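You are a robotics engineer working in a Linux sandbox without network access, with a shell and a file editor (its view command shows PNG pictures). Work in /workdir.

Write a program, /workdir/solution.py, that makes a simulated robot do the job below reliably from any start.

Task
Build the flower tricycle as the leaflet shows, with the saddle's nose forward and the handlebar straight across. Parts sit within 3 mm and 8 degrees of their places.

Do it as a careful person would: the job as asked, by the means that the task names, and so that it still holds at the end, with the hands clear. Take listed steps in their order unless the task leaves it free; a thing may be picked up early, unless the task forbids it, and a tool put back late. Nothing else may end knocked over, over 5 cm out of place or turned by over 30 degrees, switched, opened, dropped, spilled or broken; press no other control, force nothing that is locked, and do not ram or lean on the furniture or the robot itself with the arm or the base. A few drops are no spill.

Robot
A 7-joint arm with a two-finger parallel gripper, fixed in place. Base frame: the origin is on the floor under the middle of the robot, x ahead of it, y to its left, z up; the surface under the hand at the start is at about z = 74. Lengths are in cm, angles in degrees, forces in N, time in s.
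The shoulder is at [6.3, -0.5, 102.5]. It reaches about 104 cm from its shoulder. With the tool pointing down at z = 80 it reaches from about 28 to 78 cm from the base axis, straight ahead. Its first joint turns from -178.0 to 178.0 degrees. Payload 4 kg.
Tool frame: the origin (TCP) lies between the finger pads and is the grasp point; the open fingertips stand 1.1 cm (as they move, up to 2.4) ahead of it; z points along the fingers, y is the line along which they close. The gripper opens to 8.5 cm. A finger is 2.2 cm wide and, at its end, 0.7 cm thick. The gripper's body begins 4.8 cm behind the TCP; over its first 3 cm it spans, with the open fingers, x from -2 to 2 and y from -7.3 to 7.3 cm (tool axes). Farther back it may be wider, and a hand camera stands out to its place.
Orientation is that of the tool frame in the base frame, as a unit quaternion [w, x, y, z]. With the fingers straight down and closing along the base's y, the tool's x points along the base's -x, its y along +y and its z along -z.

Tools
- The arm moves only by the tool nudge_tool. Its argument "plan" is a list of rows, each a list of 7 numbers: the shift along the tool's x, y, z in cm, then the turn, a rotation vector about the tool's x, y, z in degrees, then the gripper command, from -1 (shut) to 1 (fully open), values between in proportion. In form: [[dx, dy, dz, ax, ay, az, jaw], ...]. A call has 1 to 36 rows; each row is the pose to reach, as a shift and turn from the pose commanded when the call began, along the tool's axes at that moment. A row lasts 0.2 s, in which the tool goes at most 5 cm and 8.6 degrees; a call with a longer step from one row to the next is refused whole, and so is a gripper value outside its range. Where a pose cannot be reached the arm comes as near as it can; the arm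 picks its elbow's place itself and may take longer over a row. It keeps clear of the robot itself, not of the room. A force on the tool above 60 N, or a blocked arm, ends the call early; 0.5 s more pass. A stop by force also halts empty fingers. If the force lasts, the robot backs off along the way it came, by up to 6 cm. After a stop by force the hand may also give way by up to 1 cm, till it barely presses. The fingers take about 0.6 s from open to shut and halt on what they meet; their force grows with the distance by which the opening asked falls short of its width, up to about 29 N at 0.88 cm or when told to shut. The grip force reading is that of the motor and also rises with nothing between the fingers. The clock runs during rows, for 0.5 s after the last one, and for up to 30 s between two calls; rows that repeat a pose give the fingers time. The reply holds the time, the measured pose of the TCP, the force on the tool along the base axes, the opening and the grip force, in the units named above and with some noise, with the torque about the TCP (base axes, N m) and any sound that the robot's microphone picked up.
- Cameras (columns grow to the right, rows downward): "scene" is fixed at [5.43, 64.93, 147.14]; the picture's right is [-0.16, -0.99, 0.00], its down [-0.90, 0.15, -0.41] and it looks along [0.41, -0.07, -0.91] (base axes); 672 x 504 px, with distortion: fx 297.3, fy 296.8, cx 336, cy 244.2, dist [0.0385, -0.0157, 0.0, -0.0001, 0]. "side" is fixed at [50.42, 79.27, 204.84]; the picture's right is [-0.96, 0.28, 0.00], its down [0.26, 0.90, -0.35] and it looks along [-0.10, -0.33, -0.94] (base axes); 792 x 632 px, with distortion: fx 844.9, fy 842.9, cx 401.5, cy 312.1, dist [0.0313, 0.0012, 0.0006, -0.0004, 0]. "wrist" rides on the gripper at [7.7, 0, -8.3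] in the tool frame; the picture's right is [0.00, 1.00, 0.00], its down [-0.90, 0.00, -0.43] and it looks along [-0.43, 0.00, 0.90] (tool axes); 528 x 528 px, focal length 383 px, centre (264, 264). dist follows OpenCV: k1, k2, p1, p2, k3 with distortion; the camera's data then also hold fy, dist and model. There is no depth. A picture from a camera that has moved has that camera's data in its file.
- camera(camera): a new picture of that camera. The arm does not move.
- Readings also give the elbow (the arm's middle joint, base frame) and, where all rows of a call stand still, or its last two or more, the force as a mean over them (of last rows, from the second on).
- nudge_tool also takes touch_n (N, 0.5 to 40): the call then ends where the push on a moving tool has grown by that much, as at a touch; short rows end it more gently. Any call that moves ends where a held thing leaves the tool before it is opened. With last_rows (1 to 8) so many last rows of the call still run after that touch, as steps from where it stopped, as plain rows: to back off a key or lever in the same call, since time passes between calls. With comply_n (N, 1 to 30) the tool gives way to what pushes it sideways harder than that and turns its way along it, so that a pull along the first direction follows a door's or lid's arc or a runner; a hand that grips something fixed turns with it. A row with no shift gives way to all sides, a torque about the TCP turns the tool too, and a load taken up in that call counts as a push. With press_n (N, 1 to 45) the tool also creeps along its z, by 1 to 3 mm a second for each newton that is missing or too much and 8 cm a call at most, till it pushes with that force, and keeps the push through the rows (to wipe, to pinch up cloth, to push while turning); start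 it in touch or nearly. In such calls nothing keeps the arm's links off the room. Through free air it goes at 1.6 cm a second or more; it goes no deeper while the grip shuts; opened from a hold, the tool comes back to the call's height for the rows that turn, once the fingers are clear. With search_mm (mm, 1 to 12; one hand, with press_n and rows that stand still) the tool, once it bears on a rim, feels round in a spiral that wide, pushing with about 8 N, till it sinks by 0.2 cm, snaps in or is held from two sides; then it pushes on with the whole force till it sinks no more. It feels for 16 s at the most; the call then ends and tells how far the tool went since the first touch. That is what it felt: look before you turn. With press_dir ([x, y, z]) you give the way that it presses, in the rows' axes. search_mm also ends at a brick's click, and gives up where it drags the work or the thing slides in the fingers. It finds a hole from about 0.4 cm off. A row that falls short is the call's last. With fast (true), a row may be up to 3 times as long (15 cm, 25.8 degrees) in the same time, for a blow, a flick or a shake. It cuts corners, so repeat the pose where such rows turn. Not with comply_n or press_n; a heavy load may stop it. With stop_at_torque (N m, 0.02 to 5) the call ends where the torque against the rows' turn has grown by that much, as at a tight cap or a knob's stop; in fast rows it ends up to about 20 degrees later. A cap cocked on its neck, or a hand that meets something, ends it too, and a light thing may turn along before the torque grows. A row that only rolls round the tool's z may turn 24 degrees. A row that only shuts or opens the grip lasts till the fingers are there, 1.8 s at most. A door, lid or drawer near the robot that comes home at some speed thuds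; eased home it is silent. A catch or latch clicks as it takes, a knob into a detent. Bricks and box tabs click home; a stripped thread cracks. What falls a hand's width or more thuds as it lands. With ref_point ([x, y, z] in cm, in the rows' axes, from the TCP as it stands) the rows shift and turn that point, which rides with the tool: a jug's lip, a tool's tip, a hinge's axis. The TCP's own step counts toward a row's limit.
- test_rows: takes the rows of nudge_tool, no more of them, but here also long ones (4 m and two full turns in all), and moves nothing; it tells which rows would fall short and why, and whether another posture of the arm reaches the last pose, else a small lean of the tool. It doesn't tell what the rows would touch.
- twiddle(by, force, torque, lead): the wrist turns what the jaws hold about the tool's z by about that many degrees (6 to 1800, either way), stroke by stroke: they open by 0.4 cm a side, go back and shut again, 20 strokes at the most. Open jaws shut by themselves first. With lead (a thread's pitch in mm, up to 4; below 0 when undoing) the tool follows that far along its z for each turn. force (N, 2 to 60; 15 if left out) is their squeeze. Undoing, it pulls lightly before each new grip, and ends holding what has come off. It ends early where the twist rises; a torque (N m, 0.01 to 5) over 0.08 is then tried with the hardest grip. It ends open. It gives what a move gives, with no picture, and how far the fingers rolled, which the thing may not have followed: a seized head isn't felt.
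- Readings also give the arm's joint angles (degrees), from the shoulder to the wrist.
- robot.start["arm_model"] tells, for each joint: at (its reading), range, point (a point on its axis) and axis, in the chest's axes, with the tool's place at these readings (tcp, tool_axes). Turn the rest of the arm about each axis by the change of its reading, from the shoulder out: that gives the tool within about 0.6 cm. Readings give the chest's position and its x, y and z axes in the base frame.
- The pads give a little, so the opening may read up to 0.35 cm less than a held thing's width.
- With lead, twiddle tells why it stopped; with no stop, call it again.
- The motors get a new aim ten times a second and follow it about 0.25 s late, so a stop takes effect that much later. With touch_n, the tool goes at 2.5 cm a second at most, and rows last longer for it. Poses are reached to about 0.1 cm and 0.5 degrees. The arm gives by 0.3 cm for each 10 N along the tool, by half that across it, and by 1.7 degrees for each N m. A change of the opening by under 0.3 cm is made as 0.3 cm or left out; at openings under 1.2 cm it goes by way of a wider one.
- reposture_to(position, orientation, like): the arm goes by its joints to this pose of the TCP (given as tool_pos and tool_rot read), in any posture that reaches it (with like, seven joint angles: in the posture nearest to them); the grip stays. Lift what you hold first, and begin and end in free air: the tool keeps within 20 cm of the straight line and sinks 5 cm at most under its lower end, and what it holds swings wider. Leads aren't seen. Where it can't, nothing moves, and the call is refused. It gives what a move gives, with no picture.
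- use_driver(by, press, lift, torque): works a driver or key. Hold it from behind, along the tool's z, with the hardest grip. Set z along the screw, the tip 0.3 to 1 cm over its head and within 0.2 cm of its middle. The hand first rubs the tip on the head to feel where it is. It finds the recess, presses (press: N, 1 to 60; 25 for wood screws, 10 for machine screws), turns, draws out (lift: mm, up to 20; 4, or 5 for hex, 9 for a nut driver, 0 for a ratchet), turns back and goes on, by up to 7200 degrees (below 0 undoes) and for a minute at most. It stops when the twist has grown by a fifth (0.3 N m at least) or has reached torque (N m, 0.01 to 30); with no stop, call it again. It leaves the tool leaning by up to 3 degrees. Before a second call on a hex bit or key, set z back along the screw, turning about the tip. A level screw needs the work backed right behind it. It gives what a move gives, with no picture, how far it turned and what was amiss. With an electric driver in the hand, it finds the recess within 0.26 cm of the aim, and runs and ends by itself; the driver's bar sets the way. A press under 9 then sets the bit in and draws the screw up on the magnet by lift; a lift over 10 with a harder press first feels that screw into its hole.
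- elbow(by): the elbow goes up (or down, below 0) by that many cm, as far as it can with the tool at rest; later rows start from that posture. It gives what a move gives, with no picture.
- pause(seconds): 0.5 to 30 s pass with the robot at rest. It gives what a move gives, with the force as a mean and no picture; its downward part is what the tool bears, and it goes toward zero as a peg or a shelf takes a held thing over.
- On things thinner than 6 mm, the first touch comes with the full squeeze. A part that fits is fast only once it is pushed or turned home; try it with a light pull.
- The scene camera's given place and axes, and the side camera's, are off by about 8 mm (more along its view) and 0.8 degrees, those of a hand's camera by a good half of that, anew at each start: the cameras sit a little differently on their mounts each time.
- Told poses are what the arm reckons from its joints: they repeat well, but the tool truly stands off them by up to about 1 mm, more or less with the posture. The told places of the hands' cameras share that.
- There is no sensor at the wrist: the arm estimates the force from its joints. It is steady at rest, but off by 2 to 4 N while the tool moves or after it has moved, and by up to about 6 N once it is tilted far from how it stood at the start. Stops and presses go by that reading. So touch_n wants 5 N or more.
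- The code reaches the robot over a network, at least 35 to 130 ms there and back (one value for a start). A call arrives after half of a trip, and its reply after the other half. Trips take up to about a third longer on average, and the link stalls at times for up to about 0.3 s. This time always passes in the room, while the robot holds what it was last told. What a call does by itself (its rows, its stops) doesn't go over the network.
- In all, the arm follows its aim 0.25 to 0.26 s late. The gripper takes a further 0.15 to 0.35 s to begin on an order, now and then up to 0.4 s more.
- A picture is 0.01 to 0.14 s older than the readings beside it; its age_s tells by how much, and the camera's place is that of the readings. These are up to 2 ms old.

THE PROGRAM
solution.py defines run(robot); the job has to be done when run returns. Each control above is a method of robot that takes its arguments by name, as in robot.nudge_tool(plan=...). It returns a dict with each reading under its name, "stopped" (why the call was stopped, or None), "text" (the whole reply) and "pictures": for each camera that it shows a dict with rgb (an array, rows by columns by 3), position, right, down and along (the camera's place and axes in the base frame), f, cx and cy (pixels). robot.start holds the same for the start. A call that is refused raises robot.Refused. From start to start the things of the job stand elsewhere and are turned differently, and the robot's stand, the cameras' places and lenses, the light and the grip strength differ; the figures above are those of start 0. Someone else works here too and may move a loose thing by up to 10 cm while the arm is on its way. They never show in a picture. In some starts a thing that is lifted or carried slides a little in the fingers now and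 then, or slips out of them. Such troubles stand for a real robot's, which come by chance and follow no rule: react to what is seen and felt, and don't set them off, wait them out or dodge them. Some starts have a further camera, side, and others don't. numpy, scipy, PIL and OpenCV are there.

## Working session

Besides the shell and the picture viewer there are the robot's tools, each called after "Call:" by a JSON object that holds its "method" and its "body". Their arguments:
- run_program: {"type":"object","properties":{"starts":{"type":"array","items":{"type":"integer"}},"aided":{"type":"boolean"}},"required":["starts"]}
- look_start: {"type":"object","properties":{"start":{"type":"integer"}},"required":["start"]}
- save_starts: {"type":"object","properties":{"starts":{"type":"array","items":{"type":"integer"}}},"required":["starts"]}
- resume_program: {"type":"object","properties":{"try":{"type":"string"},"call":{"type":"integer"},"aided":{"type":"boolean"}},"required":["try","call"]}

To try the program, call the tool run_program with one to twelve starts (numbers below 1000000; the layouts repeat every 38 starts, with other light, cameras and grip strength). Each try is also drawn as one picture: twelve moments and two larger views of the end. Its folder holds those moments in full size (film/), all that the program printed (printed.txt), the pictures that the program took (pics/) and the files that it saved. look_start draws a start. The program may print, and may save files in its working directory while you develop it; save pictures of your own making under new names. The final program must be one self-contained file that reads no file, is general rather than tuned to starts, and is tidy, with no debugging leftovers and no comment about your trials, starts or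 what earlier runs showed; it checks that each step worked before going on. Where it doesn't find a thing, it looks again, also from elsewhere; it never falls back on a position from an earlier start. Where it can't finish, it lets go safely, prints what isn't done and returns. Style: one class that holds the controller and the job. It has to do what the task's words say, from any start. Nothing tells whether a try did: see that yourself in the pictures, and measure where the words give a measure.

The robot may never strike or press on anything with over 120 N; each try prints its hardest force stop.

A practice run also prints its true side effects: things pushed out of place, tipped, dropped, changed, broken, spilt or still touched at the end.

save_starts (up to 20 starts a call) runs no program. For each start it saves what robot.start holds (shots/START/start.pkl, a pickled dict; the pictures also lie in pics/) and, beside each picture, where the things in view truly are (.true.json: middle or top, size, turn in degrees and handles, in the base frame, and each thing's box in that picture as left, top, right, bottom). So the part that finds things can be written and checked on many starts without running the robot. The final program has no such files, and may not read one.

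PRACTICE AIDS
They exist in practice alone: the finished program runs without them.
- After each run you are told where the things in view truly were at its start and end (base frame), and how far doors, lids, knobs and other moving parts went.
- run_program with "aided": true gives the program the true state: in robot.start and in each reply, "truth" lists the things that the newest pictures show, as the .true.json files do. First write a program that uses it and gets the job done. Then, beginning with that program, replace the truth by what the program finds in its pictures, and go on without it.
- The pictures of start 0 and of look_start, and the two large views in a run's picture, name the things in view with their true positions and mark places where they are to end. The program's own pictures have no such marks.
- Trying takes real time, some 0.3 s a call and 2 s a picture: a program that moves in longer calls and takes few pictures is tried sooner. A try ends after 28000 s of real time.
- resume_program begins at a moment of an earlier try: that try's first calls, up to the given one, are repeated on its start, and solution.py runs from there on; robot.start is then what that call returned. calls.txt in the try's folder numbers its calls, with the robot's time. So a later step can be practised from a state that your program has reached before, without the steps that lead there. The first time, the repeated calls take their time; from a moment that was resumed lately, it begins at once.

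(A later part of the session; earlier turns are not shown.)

View /tmp/v.png

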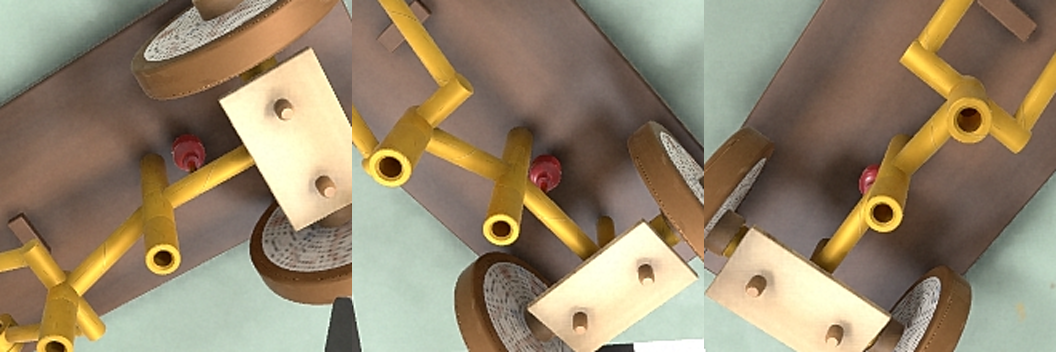

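```bash
cd /workdir; ls; ls dev; wc -l dev/*.py; cat dev/make.sh
```

```text
data
dev
pics
runs
shots
solution.py
start0
L
S
base.py
base2.py
boot.py
cal.py
cal_axle.py
cal_fing.py
cal_fing2.py
cal_frame.py
cal_holder.py
cal_parts.py
cal_strip.py
cal_strip2.py
clean_028.txt
clean_031.txt
e1.py
e2.py
ed.py
geo.py
geo_old.py
job.py
kin.py
lab.py
label.py
label2.py
make.sh
mkframes.py
mkgrips.py
models.py
mont.py
palette.py
plan.py
resume.py
t1.py
t10.py
t11.py
t12.py
t13.py
t14.py
t15.py
t16.py
t17.py
t18.py
t19.py
t2.py
t20.py
t21.py
t22.py
t23.py
t24.py
t25.py
t26.py
t27.py
t28.py
t29.py
t3.py
t30.py
t31.py
t32.py
t33.py
t34.py
t35.py
t36.py
t37.py
t38.py
t39.py
t4.py
t40.py
t41.py
t42.py
t43.py
t44.py
t45.py
t46.py
t47.py
t48.py
t49.py
t5.py
t6.py
t7.py
t8.py
t8b.py
t9.py
tail.py
train.py
v.py
vision.py
wrap.py
wrap_r.py
z.py
    91 dev/base.py
    46 dev/base2.py
    13 dev/boot.py
    74 dev/cal.py
    29 dev/cal_axle.py
    18 dev/cal_fing.py
    43 dev/cal_fing2.py
    40 dev/cal_frame.py
    32 dev/cal_holder.py
    79 dev/cal_parts.py
    15 dev/cal_strip.py
    16 dev/cal_strip2.py
    17 dev/e1.py
    33 dev/e2.py
    11 dev/ed.py
   223 dev/geo.py
   206 dev/geo_old.py
  1198 dev/job.py
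   121 dev/kin.py
    72 dev/lab.py
    37 dev/label.py
    14 dev/label2.py
    13 dev/mkframes.py
    19 dev/mkgrips.py
   249 dev/models.py
    14 dev/mont.py
    26 dev/palette.py
   148 dev/plan.py
    11 dev/resume.py
     7 dev/t1.py
    14 dev/t10.py
    10 dev/t11.py
     8 dev/t12.py
     5 dev/t13.py
    12 dev/t14.py
    19 dev/t15.py
    13 dev/t16.py
    22 dev/t17.py
    25 dev/t18.py
    11 dev/t19.py
     9 dev/t2.py
    13 dev/t20.py
    20 dev/t21.py
    16 dev/t22.py
    14 dev/t23.py
    12 dev/t24.py
    11 dev/t25.py
    28 dev/t26.py
    24 dev/t27.py
    27 dev/t28.py
    45 dev/t29.py
     7 dev/t3.py
    24 dev/t30.py
    16 dev/t31.py
    29 dev/t32.py
    28 dev/t33.py
    19 dev/t34.py
    11 dev/t35.py
    13 dev/t36.py
    32 dev/t37.py
     7 dev/t38.py
    11 dev/t39.py
     2 dev/t4.py
    10 dev/t40.py
    11 dev/t41.py
    13 dev/t42.py
     9 dev/t43.py
     8 dev/t44.py
    27 dev/t45.py
    16 dev/t46.py
    17 dev/t47.py
     6 dev/t48.py
     7 dev/t49.py
    31 dev/t5.py
    38 dev/t6.py
    17 dev/t7.py
    12 dev/t8.py
    14 dev/t8b.py
    10 dev/t9.py
     4 dev/tail.py
    34 dev/train.py
     8 dev/v.py
   342 dev/vision.py
   102 dev/wrap.py
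    77 dev/wrap_r.py
     9 dev/z.py
  4294 total
cd /workdir/dev; cat geo.py kin.py models.py palette.py vision.py plan.py job.py ${1:-wrap.py} > ../solution.py; python3 -m py_compile ../solution.py; rm -rf ../__pycache__; wc -l ../solution.py
```

```bash
cd /workdir; sed -n 1,420p dev/job.py
```

```text
# ---------------------------------------------------------------- the job

OPEN, LET_GO = 8.5, 0.9  # the widest opening; how much the jaws open to let go
BITE, SOFT_BITE = 1.0, 0.6  # how far under a part's width the jaws are sent; paper and wicker bear less
DETOUR, AWKWARD = 2.0, 11.0  # costs: of taking a part anew; of a plan that calls for a look at other ways
SLACK = 0.11  # how much closer to things the hand may come once it is under way than it was planned to
SHOVES = 5.0, 2.5  # how far a part that can't be gripped may be pushed
HEADROOM = 19.0  # over the table: above the finished tricycle
BY_THE_MAST = 76  # the bearing from which on a raised arm has to bend round the robot's mast
TIPPING = 1.0  # from how high a part is let go where the fingers can't follow it down into a new rest
CARRYING, CANT = 3.5, 21  # how high a held part passes over what is under it; how far a wheel is tilted on its way
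STOCK = {'leaflet': 1, 'frame': 1, 'block': 1, 'holder': 1, 'handlebar': 1, 'wheel': 3, 'rack': 1, 'axle': 1, 'rest': 1,
         'rose': 2, 'pin': 2, 'saddle': 1}
# How far a thing may be from where it is expected: three shifts and three turns.
STILL, RESTING, TUMBLED = (0.1, 0.1, 0.03, 1, 1, 2), (1, 1, 0.05, 0.7, 0.7, 15), (1, 1, 1, 12, 12, 15)
GRIPPED, SLIPPED = (0.06, 0.1, 0.06, 3, 2.5, 3), (0.35, 0.1, 0.35, 3, 10, 3)


class Stuck(Exception):
    """A step can't be done in the way that it was tried."""


class Unavailable(Stuck):
    """A part is nowhere to be seen, or can't be got at."""


class TricycleBuilder:
    """Moves the arm, keeps a model of what is on the table, and builds the tricycle."""

    def __init__(self, robot):
        picture = robot.start['pictures']['wrist']
        self.robot, self.arm, self.kit, self.steps = robot, arm_of(robot.start), make_kit(), make_steps()
        self.parking = make_slot('head tube', None, HEAD, Z, -Z, 2.0)
        self.slots = [*self.steps, self.parking]
        self.note(robot.start)
        self.opening = OPEN
        self.mount = pose(CAMERA_PLACE, self.tool[:3, :3].T @ camera_pose(picture)[:3, :3])
        self.camera_readings, self.correction = [], np.eye(4)
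        self.table, self.table_outline = 74.0, None
        self.table_tone = np.median(table_tones(picture['rgb']), 0)
        self.things, self.held, self.tried, self.spurned, self.doubted = [], None, None, [], []
        self.stand = np.vstack([circle(60) * radius + Z * z for radius, z in STAND])

    # ------------------------------------------------------------ moving

    def note(self, reply, aim=None):
        """Takes over the readings. The hand scatters a little about the pose commanded, which rows count from."""
        self.tool, self.joints = tool_of(reply), np.array(reply['joint angles'])
        self.width, self.squeeze = reply['width'], reply['grasp_force']
        arrived = aim is not None and not reply['stopped'] and (np.array(gap(aim, self.tool)) < (0.35, 1.5)).all()
        self.aim = between(aim, self.tool, 0.2) if arrived else self.tool
        return reply['stopped']

    def move(self, *stops, pace=3.5, settle=1, **options):
        """Goes through the poses on straight lines, at pace cm a row; tells why it was stopped, if it was."""
        path, last = [], self.aim
        for stop in stops:
            distance, swing = gap(last, stop)
            count = max(1, math.ceil(distance / pace), math.ceil(swing / 7))
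            path += [between(last, stop, k / count) for k in range(1, count + 1)]
            last = stop
        path += [last] * settle
        for first in range(0, len(path), 36):
            steps = [inverse(self.aim) @ T for T in path[first:first + 36]]
            rows = [[*map(float, (*step[:3, 3], *turn_of(step))), 2 * self.opening / OPEN - 1] for step in steps]
            stopped = self.note(self.robot.nudge_tool(plan=rows, **options), None if 'press_n' in options else self.aim @ steps[-1])
            if stopped:
                return stopped
        return None

    def glide(self, *stops, pace=3.5):
        """A move through free air, which has to arrive."""
        stopped = self.move(*stops, pace=pace)
        self.check_held()
        distance, swing = gap(self.tool, stops[-1])
        if distance > 0.6 or swing > 3:
            raise Stuck(f'the hand did not get where it was sent ({stopped})')

    def set_jaws(self, opening):
        self.opening = min(max(opening, 0), OPEN)
        self.move(self.aim, settle=2)

    def clear_view(self):
        """Gets empty fingers out of the camera's way."""
        if not self.held and self.width < OPEN - 0.5:
            self.set_jaws(OPEN)

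    def check_held(self):
        if self.held and self.width < self.opening + 0.2:
            part, self.held = self.held, None
            part.pose, part.lost, part.doubtful = self.tool @ part.grip, True, True
            raise Stuck(f'the {part.kind} left the fingers')

    def load_at(self, tool):
        """Points of what the hand holds."""
        return apply(tool @ self.held.grip, self.held.body.cloud[::3]) if self.held else np.zeros((0, 3))

    def raised(self, tool, hanging=0.0):
        """The pose, lifted till the hand and its load pass over everything but the leaflet."""
        lowest = min(height_of(tool, OPEN - SPARE), height_of(tool, 0.0) - hanging, self.load_at(tool)[:, 2].min(initial=np.inf))
        return self.in_reach(shifted(tool, Z * max(0, self.table + HEADROOM - lowest)))

    def in_reach(self, tool, spare=1.5):
        """The pose, moved on its level as far as the arm needs to hold it."""
        wrist = tool[:3, 3] - self.arm.hand * tool[:3, 2] - self.arm.shoulder
        near, far = np.sqrt(np.maximum(np.square([29, self.arm.upper + self.arm.fore - spare]) - wrist[2] ** 2, 0))
        out = math.hypot(*wrist[:2])
        return shifted(tool, unit(wrist * [1, 1, 0]) * np.clip(np.clip(out, near, far) - out, -7, 7))

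    def obstacles(self, *spared):
        clouds = [apply(t.pose, t.body.cloud) for t in self.things
                  if not (t.lost or t is self.held or any(t is other for other in spared))]
        return np.vstack([self.stand, *clouds])

    def is_clear(self, poses, margin, cloud):
        """Whether the hand and its load keep this far from the table and the cloud at each of the poses."""
        boxes, tree = hand_boxes(*[min(self.width, OPEN)] * 2), cKDTree(cloud)
        for T in poses:
            load = self.load_at(T)
            if (min(apply(T, corners_of(boxes))[:, 2].min(), load[:, 2].min(initial=np.inf)) < self.table + margin
                    or room_for(boxes, T, cloud).min() < margin
                    or tree.query(load, distance_upper_bound=margin + 0.2)[0].min(initial=np.inf) < np.inf):
                return False
        return True

    def lines_clear(self, stops, margin):
        poses = [between(A, B, share) for A, B in zip(stops, stops[1:])
                 for share in np.linspace(0, 1, 2 + int(gap(A, B)[0] / 1.5))]
        return self.is_clear(poses, margin, self.obstacles())

    def swing_clear(self, first, last, cloud):
        """Whether the joints can turn evenly from one posture to the other."""
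        shares = np.linspace(0, 1, 3 + int(np.abs(last - first).max() / 5))
        poses = [tool_at(self.arm, first + share * (last - first))[0] for share in shares]
        places = np.array([T[:3, 3] for T in poses])
        bulge = np.linalg.norm(places - places[0] - shares[:, None] * (places[-1] - places[0]), axis=1).max()
        sag = min(places[0, 2], places[-1, 2]) - places[:, 2].min()
        return bulge < 16 and sag < 3.5 and self.is_clear(poses[1:-1], 1.5, cloud)

    def swing_to(self, target, joints):
        x, y, z, w = Rotation.from_matrix(target[:3, :3]).as_quat().tolist()
        reply = self.robot.reposture_to(position=target[:3, 3].tolist(), orientation=[w, x, y, z], like=joints.tolist())
        stopped = self.note(reply, target)
        self.check_held()
        if gap(self.tool, target)[0] > 1.5:
            raise Stuck(f'the arm stopped on its way ({stopped})')

    def lift_elbow(self):
        """The arm lets its elbow sink while the hand turns; this brings it back up."""
        posture = best_posture(self.arm, [self.aim])
        sunk = tool_at(self.arm, posture[1][0])[1][2] - tool_at(self.arm, self.joints)[1][2] if posture else 0
        if sunk > 3:
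            with contextlib.suppress(self.robot.Refused):
                self.note(self.robot.elbow(by=float(sunk)), self.aim)

    def rise(self):
        above = self.raised(self.aim)
        if above[2, 3] > self.tool[2, 3] + 0.5:
            self.move(above, settle=0)
            self.check_held()

    def travel(self, target, joints=None):
        """Takes the hand by the joints to a pose high over the table, by way of higher postures where needed."""
        if joints is None:
            posture = best_posture(self.arm, [target])
            if posture is None:
                raise Stuck('a pose is out of reach')
            joints = posture[1][0]
        self.rise()
        cloud = self.obstacles()
        for route in range(5):
            now = self.joints
            if gap(self.tool, target)[0] < 0.3 and np.abs(now - joints).max() < 5:
                return
            middle = (now + joints) / 2
            folded = [np.array([bearing(tool_at(self.arm, q)[0][:3, 3] - self.arm.shoulder), 15, 0, 75, q[4] / 2, 75, q[6]])
                      for q in (now, middle, joints)]
            stops = [[], [middle], [middle - [0, 12, 0, 0, 0, 0, 0]], folded[1:2], folded][route]
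            if route < 4 and not all(self.swing_clear(a, b, cloud) for a, b in zip([now, *stops], [*stops, joints])):
                continue
            try:
                for stop in stops:
                    self.swing_to(tool_at(self.arm, stop)[0], stop)
                self.swing_to(target, joints)
                return
            except self.robot.Refused:
                self.lift_elbow()
        raise Stuck('the arm found no way to a pose')

    def canted(self, path):
        """The path with a held wheel tilted between its ends, so that it would topple and not roll away if it fell."""
        axes = [(T @ self.held.grip)[:3, 2] for T in path]
        if self.held.kind != 'wheel' or max(abs(axis[2]) for axis in axes) > 0.25:
            return path
        outward = sum(axis @ unit(T[:3, 3] * [1, 1, 0]) * (math.hypot(*T[:2, 3]) - 48) for axis, T in zip(axes, path))
        tilted = list(path)
        for k in range(1, len(path) - 1):
            cant = (math.copysign(CANT, outward) + angle(axes[k], Z) - 90) * min(3, k, len(path) - 1 - k) / 3
            tilted[k] = self.in_reach(pose(path[k][:3, 3], turn(unit(np.cross(axes[k], Z)) * cant) @ path[k][:3, :3]), 2.5)
        return tilted

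    def low_way(self, target, joints):
        """The straight way to a pose, or to over it, no higher than the things under it call for; or None."""
        change, relief = joints - self.joints, relief_of(self.obstacles(), self.table)
        if joints[5] * self.joints[5] < 0 or abs(change[4]) > 100 or any(thing.lost for thing in self.things):
            return None
        shares = np.linspace(0, 1, 3 + int(max(gap(self.tool, target)[0] / 1.5, np.abs(change).max() / 5)))
        plain = [pose(between(self.tool, target, share)[:3, 3], tool_at(self.arm, self.joints + share * change)[0][:3, :3])
                 for share in shares]
        hand, order = points_in(hand_boxes(self.held.width, self.held.width)), np.arange(len(shares))
        ramps = 1.8 * np.maximum(np.abs(order - order[:, None]) - 1, 0)
        for path in (self.canted(plain), plain):
            clouds = [np.vstack([apply(T, hand) - 2 * Z, self.load_at(T) - CARRYING * Z]) for T in path]
            lifts = np.array([(relief[cells_of(cloud)] - cloud[:, 2]).max() for cloud in clouds])
            lifts[[0, -1]] = np.maximum(lifts[[0, -1]], 0)
            heights = (np.array(path)[:, 2, 3] + lifts - ramps).max(1)
            path = [shifted(T, Z * (height - T[2, 3])) for T, height in zip(path, heights)]
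            if max(heights) < self.table + HEADROOM + 14 and all(gap(T, self.in_reach(T, 0.7))[0] < 0.1 for T in path):
                return path
        return None

    # ------------------------------------------------------------ looking

    def snapshot(self):
        picture = undistorted(self.robot.camera(camera='wrist')['pictures']['wrist'])
        self.camera_readings.append((self.tool[:3, :3], picture['position'] - apply(self.tool, CAMERA_PLACE)))
        return picture, self.width

    def on_mount(self, camera):
        """The camera's told pose, rid of a shift in the room and one on the hand by which it is off the tool's readings."""
        rows = np.vstack([np.hstack([np.eye(3), axes]) for axes, _ in self.camera_readings])
        offsets = np.concatenate([offset for _, offset in self.camera_readings])
        in_room, on_hand = np.linalg.solve(rows.T @ rows + 0.005 * np.eye(6), rows.T @ offsets).reshape(2, 3)
        return shifted(camera, -in_room - (camera @ inverse(self.mount))[:3, :3] @ on_hand)

    @property
    def glare(self):
        return bool(self.table_tone[2] > GLARING)

    def overview(self):
        """A view from the fixed camera, if it shows the table."""
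        picture = undistorted(self.robot.camera(camera='scene')['pictures']['scene'])
        tones = table_tones(picture['rgb'])
        return view_of(picture, np.median(tones, 0)) if len(tones) > 100 else None

    def view_from(self, picture, width):
        view = view_of(picture, self.table_tone, self.glare)
        view.told = self.on_mount(view.camera)
        view.camera, view.tool = view.told @ self.correction, view.told @ inverse(self.mount)
        fingers = finger_shape(min(width, OPEN))
        view.blockers, view.free = [(fingers, view.tool)], cover(view, [(fingers, view.tool)])
        around = [(body, inverse(view.tool) @ T) for body, T in view.blockers + self.others(None)]
        view.in_hand = altered(view, camera=self.mount @ self.correction, blockers=around)
        if self.held:
            view.blockers = view.blockers + [(self.held.body, view.tool @ self.held.grip)]
            view.free = cover(view, view.blockers)
        return view

    def look(self):
        view = self.view_from(*self.snapshot())
        self.tool = view.tool
        return view

    def look_at(self, point, distance, yaw=0, lean=8, slant=0):
        """Brings the camera over a point, looking outward by lean and toward the hand's side by slant."""
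        outward = unit(point * [1, 1, 0])
        sight = unit(outward * math.tan(math.radians(lean)) - turn(Z * yaw) @ outward * math.tan(math.radians(slant)) - Z)
        camera = pose(point - distance * sight, axes_from(sight, turn(Z * (yaw - 90)) @ outward) @ turn(-6 * X))
        self.travel(self.raised(camera @ inverse(self.mount)))

    def sweep(self, radius, lean, shift=0):
        """Takes pictures from high up, turning to both sides till the table ends."""
        first, shots = bearing(self.tool[:3, 3]) + shift, []
        for sense in (1, -1):
            for way in [first + sense * 27 * k for k in range(int(sense < 0), 4) if first + sense * 27 * k < BY_THE_MAST]:
                try:
                    self.look_at(heading(way) * radius + Z * self.table, 56, lean=lean)
                except Stuck:
                    break
                shots.append(self.snapshot())
                goes_on = self.table_outline is not None and self.inside_table(heading(way + sense * 27) * radius) > 0
                if not goes_on and len(table_tones(shots[-1][0]['rgb'][:, ::sense][:, :110])) < 400:
                    break
        return shots

    def measure_table(self, views):
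        """Outlines the table by its colour; where glare hides that from the hand's camera, the fixed one helps."""
        points = []
        for view in filter(None, [*views, self.glare and self.overview()]):
            green = (view.colours['table'] > 200) & (view.rgb.min(2) < CLIPPED - 10)
            mask = cv2.morphologyEx(np.uint8(green), cv2.MORPH_OPEN, np.ones((21, 21)))
            points += [on_level(view, pixel, self.table)[:2]
                       for contour in cv2.findContours(mask, cv2.RETR_EXTERNAL, cv2.CHAIN_APPROX_SIMPLE)[0]
                       if cv2.contourArea(contour) > 4000 for pixel in cv2.convexHull(contour)[:, 0]]
        self.table_outline = cv2.convexHull(np.float32(points))

    def inside_table(self, point):
        return cv2.pointPolygonTest(self.table_outline, (float(point[0]), float(point[1])), True)

    def others(self, thing):
        return [(t.body, t.pose) for t in self.things if not (t is thing or t is self.held or t.lost)]

    def all_of(self, kind):
        return [thing for thing in self.things if thing.kind == kind]

    @property
    def frame(self):
        return self.all_of('frame')[0]

    def floors_at(self, point):
        """The heights of the level tops that a part near this point may lie on."""
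        tops = [(t, height) for kind, height in (('block', BLOCK_TOP), ('frame', BOARD)) for t in self.all_of(kind)]
        return [self.table] + [self.table + height for t, height in tops if t.pose is not None
                               and (np.abs(apply(inverse(t.pose), point)[:2]) < t.body.corners[:, :2].max(0)).all()]

    def judge(self, body, T, views, spread, others, reaches=(4, 3, 2)):
        """Fits a pose to the views, and rates it by its edges and colours: from 0 to 1, and by how much it explains."""
        found = fit(body, T, views, spread, reaches, others)
        found.view, (found.share, found.colour) = views[-1], likeness(body, found.pose, views[-1], others)
        found.quality = found.colour * found.agreement * min(1, 0.2 + 1.2 * found.share)
        found.weight = evidence(body, found.pose, views, np.zeros((1, 3)))[0] * (0.3 + found.agreement)
        return found

    def seeds_of(self, thing, view):
        """The pixels at which the view has about enough of the thing's key colours that no known thing accounts for."""
        body, seeds = thing.body, []
        lookalikes = [(altered(b, pieces=[p for p in b.pieces if p.colour != 'walnut']), T) for b, T in self.others(thing)
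                      if 'print' in b.keys or set(body.keys) & {p.colour for p in b.pieces}]
        for patch in patches_of(view, body.keys, view.free * cover(view, lookalikes), self.scale_of(view)):
            far = np.linalg.norm(on_level(view, patch.mean(0), self.table) - view.camera[:3, 3])
            size = len(patch) * (far / view.focal) ** 2 / body.key_area
            seeds += [pixel for count in range(1, STOCK[thing.kind] + 1) if 0.25 + 0.7 * (count - 1) < size / count < 5
                      for pixel in middles_of(patch, count)]
        return seeds

    def scale_of(self, view):
        return view.focal / (view.camera[2, 3] - self.table)

    def search(self, thing, view, more_views=(), fallen=False):
        """The poses in which the view shows something like this thing, best first; more views tell the height.

        A fallen part may lie in none of its usual rests."""
        body, others, found = thing.body, self.others(thing), []
        reach = int(np.clip(body.radius * self.scale_of(view) / 12, 3, 9))
        reaches = reach, (reach + 2) // 2, 2
        for pixel in self.seeds_of(thing, view):
            place = on_level(view, pixel, self.table + 1.5)
            if self.inside_table(place) < (-25 if thing.kind == 'leaflet' else -3):
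                continue
            views = [v for v in more_views if v is not view and inside(v, pixels_of(v, place), 0)][-2:] + [view]
            floors = self.floors_at(place) if body.is_part else [self.table]
            rivals = [(self.judge(body, T, views, RESTING, others, reaches), 1.08 if rest is body.rests[0] else 1)
                      for T, rest in match(body, floors, view, pixel, views, 6 if thing.kind == 'leaflet' else 2)]
            if fallen and len(views) > 1 and all(rival.quality < 0.6 for rival, _ in rivals):
                rivals += [(self.judge(body, T, views, TUMBLED, others, reaches), 0.9)
                           for T in match_tumbled(body, self.table, pixel, views)]
            found += [max(rivals, key=lambda r: r[0].weight * r[1])[0]] if rivals else []
        places = [apply(T, b.middle) for b, T in others if b is body]
        found = [f for f in found if f.quality > 0.22 and (not body.is_part or self.could_lie(thing, f.pose, view))
                 and all(np.linalg.norm(apply(f.pose, body.middle) - p) > 0.6 * body.radius for p in places)]
        return sorted(found, key=self.credit, reverse=True)

    def could_lie(self, part, T, view):
        """Whether a part could be at this pose: borne by the table or a known thing, and no mere mark on a strange one."""
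        own = apply(T, part.body.cloud)
        height = own[:, 2].min() - self.table
        borne = height > -0.8 and (height < 0.8 or self.settled(part.body, T) is not None
                                   or cKDTree(self.obstacles(part)).query(own)[0].min() < 1)
        return borne and self.inside_table(T[:3, 3]) > 0.5 and ground_round(part.body, T, view, self.others(part)) > 0.15

    def credit(self, found):
        """The quality of a find, less where it is beyond the arm's reach or where nothing could be taken before."""
        place = found.pose[:2, 3]
        beyond = np.linalg.norm(place - self.arm.shoulder[:2]) - 90
        return found.quality * np.clip(1 - beyond / 20, 0.4, 1) * 0.5 ** sum(math.dist(place, p) < 6 for p in self.doubted)

    def set_pose(self, thing, T):
        """Notes where a thing is; what is mounted on it goes along."""
        for slot in self.slots if thing.kind == 'frame' else ():
            if slot.part and slot.part is not self.held:
                slot.part.pose = T @ inverse(thing.pose) @ slot.part.pose
        thing.pose, thing.lost = T, False
        self.orient_rest()

    def orient_rest(self):
        """The rest's outline is the same from both ends; the axle that lies on it tells which is which."""
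        rest, axle = self.all_of('rest')[0], self.all_of('axle')[0]
        if not (rest.lost or axle.lost) and gap(rest.pose, axle.pose)[0] < 3.5 and rest.pose[:3, 0] @ axle.pose[:3, 2] < 0:
            rest.pose = rest.pose @ pose(rotation=180 * Z)

    def find_lost(self, views, kinds=STOCK, fallen=False):
        """Looks in the views for each thing whose place isn't known."""
        for kind in kinds:
            lost = [thing for thing in self.all_of(kind) if thing.lost]
            found = [f for view in views if lost for f in self.search(lost[0], view, views, fallen and lost[0].body.is_part)]
            found.sort(key=self.credit, reverse=True)
            for thing in lost:
                if found:
                    thing.found_in = found[0].view
                    self.set_pose(thing, found[0].pose)
                    place = apply(thing.pose, thing.body.middle)
                    found = [f for f in found
                             if np.linalg.norm(apply(f.pose, thing.body.middle) - place) > 0.8 * thing.body.radius]

    def slot_of(self, thing):
        return next((slot for slot in self.slots if slot.part is thing), None)

    def keep_track(self, view, *spared):
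        """Checks that the loose things in view are still in their places, and finds those that were moved."""
        for thing in self.things:
            if thing.lost or thing is self.held or self.slot_of(thing) or any(thing is other for other in spared):
                continue
            others = self.others(thing)
            if likeness(thing.body, thing.pose, view, others)[0] < (0.25 if thing.kind == 'frame' else 0.6):
                continue
            here = self.judge(thing.body, thing.pose, [view], RESTING, others)
            if here.colour * here.agreement < 0.4:
                found = self.search(thing, view)
```

```bash
cd /workdir; sed -n 420,820p dev/job.py
```

```text
                found = self.search(thing, view)
                if found and found[0].quality > here.quality + 0.1:
                    self.set_pose(thing, nearest_alike(thing.body, found[0].pose, thing.pose))
                elif here.colour < 0.25:
                    thing.lost = True
        self.find_lost([view])

    def glance(self):
        """Tells from the fixed camera whether all loose things are still in their places, and notes those that aren't."""
        view, things = self.overview(), [t for t in self.things if not (t.lost or t is self.held or self.slot_of(t))]
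        if view and things:
            for thing, share in zip(things, bare_shares(view, [(t.body, t.pose) for t in things])):
                thing.lost = bool(share > (0.14 if thing.kind == 'frame' else 0.25 if thing.body.radius > 8 else 0.8))
        return not any(thing.lost for thing in things)

    def calibrate(self):
        """Measures how the camera truly sits, from the frame seen from three sides and from the fingers."""
        frame, sightings, strips = self.frame, [], []
        for yaw, opening in ((0, 6.0), (-70, 4.5), (70, 3.2), (-35, 4.5), (35, 4.5), (0, 4.5)):
            try:
                self.look_at(apply(frame.pose, frame.body.middle), 33, yaw, lean=-5)
            except Stuck:
                continue
            self.set_jaws(opening)
            view = self.look()
            strips += find_strips(view.in_hand, opening)
            found = self.search(frame, view)
            if not found:
                continue
            seen = fit(frame.body, found[0].pose, [view], (2, 2, 2, 2, 2, 2), (8, 5, 3, 2, 2))
            if seen.agreement > 0.5:
                self.set_pose(frame, seen.pose)
                sightings.append((view, seen))
            if len(sightings) >= 3 and strips and self.solve_mount(frame, sightings[-3:], strips):
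                return
        raise Stuck('the camera could not be checked on the frame')

    def solve_mount(self, frame, sightings, strips):
        """Finds the camera's correction and the frame's pose, and so the table's height, that explain all views."""
        def unpack(x):
            return pose(x[:3], x[3:6]), pose(x[6:9], Z * x[9])

        def misfits(x):
            correction, T = unpack(x)
            rows = [x[:6] / 0.7, [(x[8] - self.table) / 0.3]]
            rows += [(apply(self.mount @ correction, seen) - known) / 0.04 for seen, known in strips]
            for view, seen in sightings:
                off = difference(frame.body, view.camera @ inverse(view.told @ correction) @ T, seen.pose)
                rows.append(np.linalg.solve(np.linalg.cholesky(seen.covariance + np.eye(6) * 0.025 ** 2), off))
            return np.concatenate(rows)

        solved = least_squares(misfits, [0] * 6 + [*frame.pose[:3, 3], bearing(frame.pose[:3, 0])])
        if solved.cost > 25:
            return False
        self.correction, frame.pose = unpack(solved.x)
        self.table = frame.pose[2, 3]
        return True

    def survey(self):
        """Finds the table and everything on it, and checks the camera."""
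        shots = self.sweep(66, 16)
        self.table_tone = np.median(np.concatenate([table_tones(picture['rgb']) for picture, _ in shots]), 0)
        self.things = [SimpleNamespace(kind=kind, body=self.kit[kind], pose=None, lost=True, doubtful=False, found_in=None,
                                       surprises=0) for kind, count in STOCK.items() for _ in range(count)]
        views = [self.view_from(*shot) for shot in shots]
        self.measure_table(views)
        self.find_lost(views, ['leaflet', 'frame'])
        self.recover(['leaflet', 'frame'])
        if self.frame.lost:
            raise Stuck('the frame was not found')
        self.calibrate()
        self.all_of('leaflet')[0].lost = True
        self.find_lost([self.view_from(*shot) for shot in shots])
        self.recover()

    def recover(self, kinds=STOCK):
        """Looks again for what is missing where it was last; and for these kinds, all over the table from other places."""
        def missing():
            return [thing for thing in self.things if thing.lost and thing.kind in kinds]
        for thing in missing() if self.held else self.things:
            if thing.lost and thing.pose is not None:
                place = thing.pose[:3, 3] * [1, 1, 0]
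                with contextlib.suppress(Stuck):
                    self.look_at(place + Z * self.table, 45, lean=max(8, np.linalg.norm(place) - 58))
                    self.clear_view()
                    self.keep_track(self.look())
            if thing.lost and thing.doubtful and thing.kind in kinds:
                self.examine(thing)
        for radius, lean, shift, fallen in ((76, 22, 13, False), (50, 8, -7, True), (66, 16, 0, True)):
            if missing():
                self.rise()
                self.clear_view()
                self.find_lost([self.view_from(*shot) for shot in self.sweep(radius, lean, shift)], kinds, fallen)

    def settled(self, body, T):
        """The pose in the nearest rest, if it is about one."""
        for rest in body.rests:
            for floor in self.floors_at(T[:3, 3]):
                up = T[:3, :3] @ rest.up
                if body.round and abs(rest.up[2]) < 0.99:
                    up = T[:3, :3] @ [*np.hypot(*rest.up[:2]) * unit(T[2, :2]), rest.up[2]]
                level = turned(body, T, unit(np.cross(up, Z)) * angle(up, Z))
                drop = level[2, 3] - floor - rest.pose[2, 3]
                if angle(up, Z) < 6 and abs(drop) < 0.3:
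                    return shifted(level, -drop * Z)
        return None

    def in_the_open(self, part):
        """Whether the part is too far from all other things to lie or lean on them."""
        own = apply(part.pose, part.body.cloud)[:, :2]
        return cKDTree(self.obstacles(part)[:, :2]).query(own[::3])[0].min() > 2

    def dragged(self, frame, unmoved, view):
        """The fit of the frame a little way off, if that explains the view clearly better than the unmoved one."""
        body, others, sideways = frame.body, self.others(frame), frame.pose[:3, 1]
        starts = [shifted(frame.pose, by * sideways) for by in (-0.8, -0.4, 0, 0.4, 0.8)]
        rivals = [fit(body, T, [view], RESTING, (16, 10, 6, 4), others, expected=frame.pose) for T in starts]
        best = self.judge(body, max(rivals, key=lambda f: f.support).pose, [view], RESTING, others, (5, 3, 2, 2))
        return best if best.support > 1.1 * unmoved.support and best.colour > 0.9 * unmoved.colour else None

    def stays(self, part, found, rival):
        """Whether a part seems not to have moved, and the view in which it was first found speaks against the rival."""
        if not (part.body.is_part and part.found_in and found.colour > 0.7):
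            return False
        own, other = (self.judge(part.body, f.pose, [part.found_in], STILL, self.others(part), (2, 2)).quality for f in (found, rival))
        return own > 0.25 and other < 0.75 * own

    def locate(self, thing, views, focus=None):
        """Measures a loose thing in the newest view, helped by the older ones that agree with it."""
        body, others = thing.body, self.others(thing)
        start = self.settled(body, thing.pose)
        found = self.judge(body, thing.pose if start is None else start, views[-1:], RESTING, others, (8, 5, 3, 2, 2))
        if found.share < 0.03:
            return
        if not body.is_part:
            found = self.dragged(thing, found, views[-1]) or found
        if body.is_part or found.colour * found.agreement < 0.4:
            rivals = [f for f in self.search(thing, views[-1], views) if gap(f.pose, thing.pose)[0] < 14]
            rival = max(rivals, key=lambda f: f.quality - gap(f.pose, thing.pose)[0] / 50, default=found)
            if rival.quality > found.quality + 0.03 and not self.stays(thing, found, rival):
                found = rival
        if found.colour * found.agreement < 0.2 or body.is_part and not self.could_lie(thing, found.pose, views[-1]):
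            thing.lost = True
            raise Stuck(f'the {thing.kind} is not where it was')
        start = self.settled(body, found.pose)
        fits = [fit(body, found.pose, views[k:], RESTING, (4, 3, 2, 2), others, focus, start) for k in range(len(views))]
        if body.is_part and len(views) > 1 and not (start is not None and self.in_the_open(thing)):
            free = fit(body, found.pose, views, TUMBLED, (6, 4, 3, 2, 2), others)
            if free.agreement > 1.35 * fits[0].agreement and self.settled(body, free.pose) is None:
                fits[0] = free
        self.set_pose(thing, nearest_alike(body, best_agreeing(body, fits, views[-1], others).pose, thing.pose))

    def locate_mounted(self, slot, views):
        """Measures a part in its slot, in which it can slide and spin; tells whether any view shows it there."""
        part, others = slot.part, self.others(slot.part)
        way, axis = self.frame.pose[:3, :3] @ slot.way, part.pose[:3, 2]
        spread = np.diag(np.square([0.08] * 3 + [3] * 3))
        spread[:3, :3] += np.outer(way, way) * 0.5 ** 2
        spread[3:, 3:] += np.outer(axis, axis) * 8 ** 2
        seat = self.nearest_seat(slot, part.pose)
        expected = shifted(seat, way * min(0, (part.pose - seat)[:3, 3] @ way))
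        fits = [fit(part.body, T, views, spread, (8, 5, 3, 2, 2), others, expected=prior)
                for T, prior in ((seat, seat), (expected, expected), (part.pose, expected))]
        found = max(fits, key=lambda f: f.agreement)
        sights = [likeness(part.body, found.pose, view, others) for view in views]
        if found.agreement < 0.2 or not any(share > 0.1 and colour > 0.25 for share, colour in sights):
            return False
        part.pose, slot.checked = found.pose, True
        return True

    def inspect(self, slots, views=()):
        """Measures the frame and these slots' parts, looking from more sides while one of them isn't seen."""
        views, unseen = list(views), slots
        for yaw in [None] * bool(views) + [-80, 80, 0, 150]:
            if yaw is not None:
                place = apply(self.frame.pose, np.mean([slot.seat[:3, 3] for slot in unseen], 0))
                try:
                    self.look_at(place, 30, yaw, lean=max(0, np.linalg.norm(place[:2]) - 60), slant=25)
                except Stuck:
                    continue
                views.append(self.look())
            self.locate(self.frame, views)
            if yaw is None or len(views) > 1:
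                unseen = [slot for slot in unseen if not self.locate_mounted(slot, views)]
            if not unseen:
                return
        for slot in unseen:
            print(f'The {slot.name} is not in its place')
            slot.part.lost, slot.part.doubtful, slot.part = True, True, None

    def examine(self, part):
        """Looks closely and from three sides for a part that may lie any way, and at what lies round it."""
        views, place = [], apply(part.pose, part.body.middle) * [1, 1, 0] + Z * (self.table + 2)
        part.lost = True
        for yaw in (-80, 0, 80):
            with contextlib.suppress(Stuck):
                self.look_at(place, 30, yaw, lean=max(0, np.linalg.norm(place[:2]) - 60), slant=18)
                self.clear_view()
                views.append(self.look())
                self.keep_track(views[-1])
                if (not part.lost and self.in_the_open(part)
                        and self.judge(part.body, part.pose, views[-1:], RESTING, self.others(part)).quality > 0.5):
                    break
                part.lost = True
        self.find_lost(views, [part.kind], fallen=True)
        part.doubtful = part.lost

    def sits_right(self, slot, play=0.25):
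        """Whether a slot's part was seen in its seat; what slides in on a level may be off by the play."""
        if not (slot.part and slot.checked):
            return False
        seat, way = self.nearest_seat(slot, slot.part.pose), self.frame.pose[:3, :3] @ slot.way
        off, twist = (slot.part.pose - seat)[:3, 3], turn_of(inverse(seat) @ slot.part.pose)
        return (np.linalg.norm(np.cross(off, way)) < 0.27 and abs(off @ way) < (0.5 if slot.upright else play)
                and np.linalg.norm(twist[:2]) < 10 and abs(twist[2]) < 5.5)

    def measure_grip(self, views):
        """Measures how the held part sits in the fingers; it may have slid or turned between the pads."""
        part = self.held
        body, seen = part.body, [view.in_hand for view in views]
        if body.soft:
            body = squeezed(body, part.grip[1, :3], min(1, self.width / part.width))
        firm = fit(body, part.grip, seen[-1:], GRIPPED, (5, 3, 2, 2), expected=part.first_grip)
        slides, fall = lattice(10, Z, X) * body.radius / 14, np.r_[self.tool[2, :3] * [1, 0, 1], 0, 0, 0]
        slid = shifted(part.grip, slides[evidence(body, part.grip, seen[-1:], slides).argmax()])
        spread = np.diag(np.square(SLIPPED)) + np.outer(fall, fall) * body.radius
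        loose = max([fit(body, T, seen[-1:], spread, (8, 5, 3, 2, 2), expected=part.grip)
                     for T in (part.grip, slid, climb(body, slid, seen[-1:], body.radius / 20, 10, (Z, X))[1])],
                    key=lambda f: f.support * f.agreement)
        margin = {'wheel': 1.06, 'saddle': 1.4}.get(part.kind, 1.18)  # a slide hardly shows on a rim; a sheen can feign one
        if loose.support > margin * firm.support + 3 and loose.agreement > firm.agreement:
            part.first_grip, firm = loose.pose, loose
        part.grip = best_agreeing(body, [fit(body, firm.pose, seen[k:], GRIPPED, (3, 2, 2), expected=part.first_grip)
                                         for k in range(len(seen))], seen[-1]).pose

    # ------------------------------------------------------------ planning

    def lookout(self, tool, point, hanging=0.0):
        """The pose, raised, and turned about the closing axis till the camera has the point well in view."""
        for _ in range(2):
            _, down, along = apply(inverse(self.raised(tool, hanging) @ self.mount), point)
            off = math.degrees(math.atan2(down, along))
            tool = tool @ pose(rotation=Y * (np.clip(off, -15, 12) - off))
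        return self.raised(tool, hanging)

    def way_to_grasp(self, tool):
        """The poses on the way to a grasp: high up and to one side, close by, and there."""
        side = -4 if tool[:3, 1] @ tool[:3, 3] > 0 else 4
        return [self.lookout(tool @ pose((0, side, -4)), tool[:3, 3]), tool @ pose((0, 0, -5)), tool]

    def way_to_seat(self, tool, target):
        """The poses on the way to a seat: high up, close by, at its mouth, and home."""
        mouth = shifted(tool, -target.way * (target.stroke + 0.35))
        before = self.in_reach(shifted(mouth, 3 * Z - 2 * target.way), 0.7)
        return [self.lookout(before, tool[:3, 3] - 2 * Z, 4), before, mouth, tool]

    def crowding_at_grasp(self, body, T, grasp, width, cloud, slack=0.0):
        wide, tool = min(width + SPARE, OPEN), T @ grasp
        if (room_for(swept(hand_boxes(wide, wide), -5 * Z), grasp, body.cloud).min() < 0.2
                or room_for(hand_boxes(width + 0.3, wide), grasp, body.cloud).min() < 0.03):
            return np.inf
        high, near, _ = self.way_to_grasp(tool)
        return crowding(cloud, [(swept(hand_boxes(width, wide), -5 * Z), tool),
                                *[(hand_boxes(width, width), shifted(tool, Z * lift)) for lift in (3, 8, 15)],
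                                *[(hand_boxes(wide, OPEN), between(near, high, share)) for share in (0.5, 1)]], slack)

    def crowding_at_seat(self, tool, width, target, cloud, slack):
        cost = crowding(cloud, [(swept(hand_boxes(width, min(width + LET_GO, OPEN)), -5 * Z), tool)], slack)
        if cost == np.inf:
            return cost
        high, before, mouth, _ = self.way_to_seat(tool, target)
        places = [(tool + mouth) / 2, mouth, (mouth + before) / 2, *[between(before, high, k / 3) for k in range(4)]]
        mounted = [(s.part.body, s.part.pose) for s in self.steps if s.part and s is not target.slot]
        sight = SimpleNamespace(camera=mouth @ self.mount, blockers=mounted)
        unseen = not unblocked(sight, target.goals[:1, :3, 3] - 0.35 * target.way, [], 0)[0]
        return max(cost, crowding(cloud, [(hand_boxes(width, width), T) for T in places], slack)) + 2 * unseen

    def posture_cost(self, stops):
        posture = best_posture(self.arm, stops)
        spurned = sum(distance < 4 and swing < 25 for distance, swing in (gap(stops[-1], T) for T in self.spurned))
        return np.inf if posture is None else posture[0] + 5 * spurned

    def plan(self, part, target, limit, lying=None):
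        """The cheapest grasp and goal with which the part gets to the target, or None if all cost over the limit.

        With lying, the plan is for the part as it would be at that pose."""
        body, cloud, held = part.body, self.obstacles(part), part is self.held and lying is None
        T = levelled(body, part.pose if lying is None else lying)
        known, best = {}, None

        def once(memory, key, compute, *arguments):
            if key not in memory:
                memory[key] = compute(*arguments)
            return memory[key]

        def picking(grasp, width):
            yield once(known, key_of(grasp[:3, :3]), lambda: self.posture_cost(self.way_to_grasp(T @ grasp)))
            yield self.crowding_at_grasp(body, T, grasp, width, cloud)

        def placing(tool, width):
            yield once(known, (width, key_of(tool)), self.crowding_at_seat, tool, width, target, cloud, SLACK * held)
            yield once(target.known, key_of(tool[:3, :3]), lambda: self.posture_cost(self.way_to_seat(tool, target)))

        def reachable(grasp, tool):
            return all(best_posture(self.arm, way)
                       for way in [self.way_to_seat(tool, target)] + [self.way_to_grasp(T @ grasp)] * (not held))

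        pinches = body.is_part and not target.slot
        beside_wheel = target.slot and target.slot.kind == 'pin'
        for cost, grasp, width in [(0, inverse(part.grip), part.width)] if held else grasps_of(body, T, self.table, pinches):
            if cost > limit:
                break
            tools = target.goals @ grasp
            tilts = target.costs + tilt_cost(tools, width, self.table) * (4 if beside_wheel else 1)
            if target.slot and part.kind == 'rose':
                tilts += blindness(grasp, target.stroke)
            if not held:
                tilts += carrying_cost(T @ grasp, tools)
                cost = add_up(cost, picking(grasp, width), limit - tilts.min())
            for k in tilts.argsort():
                total = add_up(cost + tilts[k], placing(tools[k], width), limit)
                if total < limit and reachable(grasp, tools[k]):
                    best = SimpleNamespace(cost=total, part=part, lying=T, grasp=grasp, width=width, target=target,
                                           goal=target.goals[k])
                    limit = total - 0.1
        return best

    def seat_of(self, slot):
        """The target for a slot's part, where the frame now is."""
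        parks = slot is self.parking
        goals = self.frame.pose @ slot.seat @ np.array(SPINS if parks else self.kit[slot.kind].alike)
        return SimpleNamespace(slot=slot, goals=goals, costs=DETOUR * parks, way=self.frame.pose[:3, :3] @ slot.way,
                               stroke=slot.stroke, known={})

    def nearest_seat(self, slot, T):
        """Of the poses in which a part sits right in the slot, the one turned least from T."""
        seat = self.frame.pose @ slot.seat
        if slot is self.parking:
            return pose(seat[:3, 3], axes_from(seat[:3, 2], T[:3, 0]))
        return nearest_alike(self.kit[slot.kind], seat, T)

    def routes_to(self, slot):
        """Where a slot's part may go: to its seat, or into the empty head tube, to be taken anew from above."""
        parks = slot.kind in ('pin', 'saddle') and not self.parking.part
        return [self.seat_of(goal) for goal in [self.parking] * parks + [slot]]

    def best_plan(self, parts, targets, limit, lying=None):
        best = None
        for target, part in itertools.product(targets, parts):
            best = self.plan(part, target, best.cost if best else limit, lying) or best
        return best

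    def free_spot(self, part):
        """A place on the bare table, in easy reach, with room round it, and best not beyond the frame."""
        taken, frame = cKDTree(self.obstacles(part)[:, :2]), apply(self.frame.pose, self.frame.body.middle)[:2]
        start = (self.tool if part is self.held else part.pose)[:2, 3]

        def merit(spot):
            passing = np.linalg.norm(np.linspace(start, spot, 12) - frame, axis=1).min()
            room = min(taken.query(spot)[0], 2 * self.inside_table(spot) - 14)
            return (min(room, 6 + room / 3, 10) + 0.15 * min(passing, 14)
                    - 0.15 * abs(np.linalg.norm(spot) - 54) - 0.06 * np.linalg.norm(spot - start))

        spots = [heading(way)[:2] * radius for radius in range(44, 69, 4) for way in range(-90, 180, 4)]
        return np.array([*max(spots, key=merit), self.table])

    def rolling_cost(self, part, T):
        """The cost of how near to other things or to the table's edge a part that lies on its side may roll."""
        course = (T[:3, 3] + np.outer([-7, -3.5, 3.5, 7], np.cross(T[:3, 2], Z)))[:, :2]
        room = min(*cKDTree(self.obstacles(part)[:, :2]).query(course)[0], *[self.inside_table(p) - 4 for p in course])
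        return 0.5 * max(0, 8 - room)

    def aside_of(self, part):
        """The target for putting a part down so that it can be taken better for its slot."""
        slot = next(step for step in self.steps if step.kind == part.kind and not step.part)
        spot, routes, body, goals, costs = self.free_spot(part), self.routes_to(slot), part.body, [], []
        for rest in body.rests:
            for yaw in range(0, 360, 60) if rest.handy else ():
                T = pose(spot, Z * (bearing(spot) + yaw)) @ rest.pose
                onward = self.best_plan([part], routes, AWKWARD, T)
                goals += [T @ same for same in body.alike]
                unchanged = gap(nearest_alike(body, T, part.pose), part.pose)[1] < 45
                cost = 0.6 * onward.cost if onward else (2 + unchanged) * AWKWARD
                costs += [cost + (self.rolling_cost(part, T) if part.kind == 'pin' else 0)] * len(body.alike)
        return SimpleNamespace(slot=None, goals=np.array(goals), costs=DETOUR + np.array(costs), way=-Z, stroke=0.3, known={})

    def loose_parts(self, kind):
        return [part for part in self.all_of(kind) if not part.lost and not any(step.part is part for step in self.steps)]

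    def choose(self, slot):
        """The best plan for a slot's part: straight to its seat, or first to where it can be taken better; or None."""
        def begun(part):
            return part is self.held or not self.held and (part is self.parking.part or part is self.tried)

        best, loose = None, self.loose_parts(slot.kind)
        for parts in list(filter(begun, loose)), [] if self.held else list(itertools.filterfalse(begun, loose)):
            if best is None and not (self.held and self.held.misses > 1):
                best = self.best_plan(parts, self.routes_to(slot), 25.0)
            for part in parts if best is None or best.cost > AWKWARD else ():
                aside = self.aside_of(part)
                best = (self.plan(part, aside, best.cost if best else 50.0) or best
```

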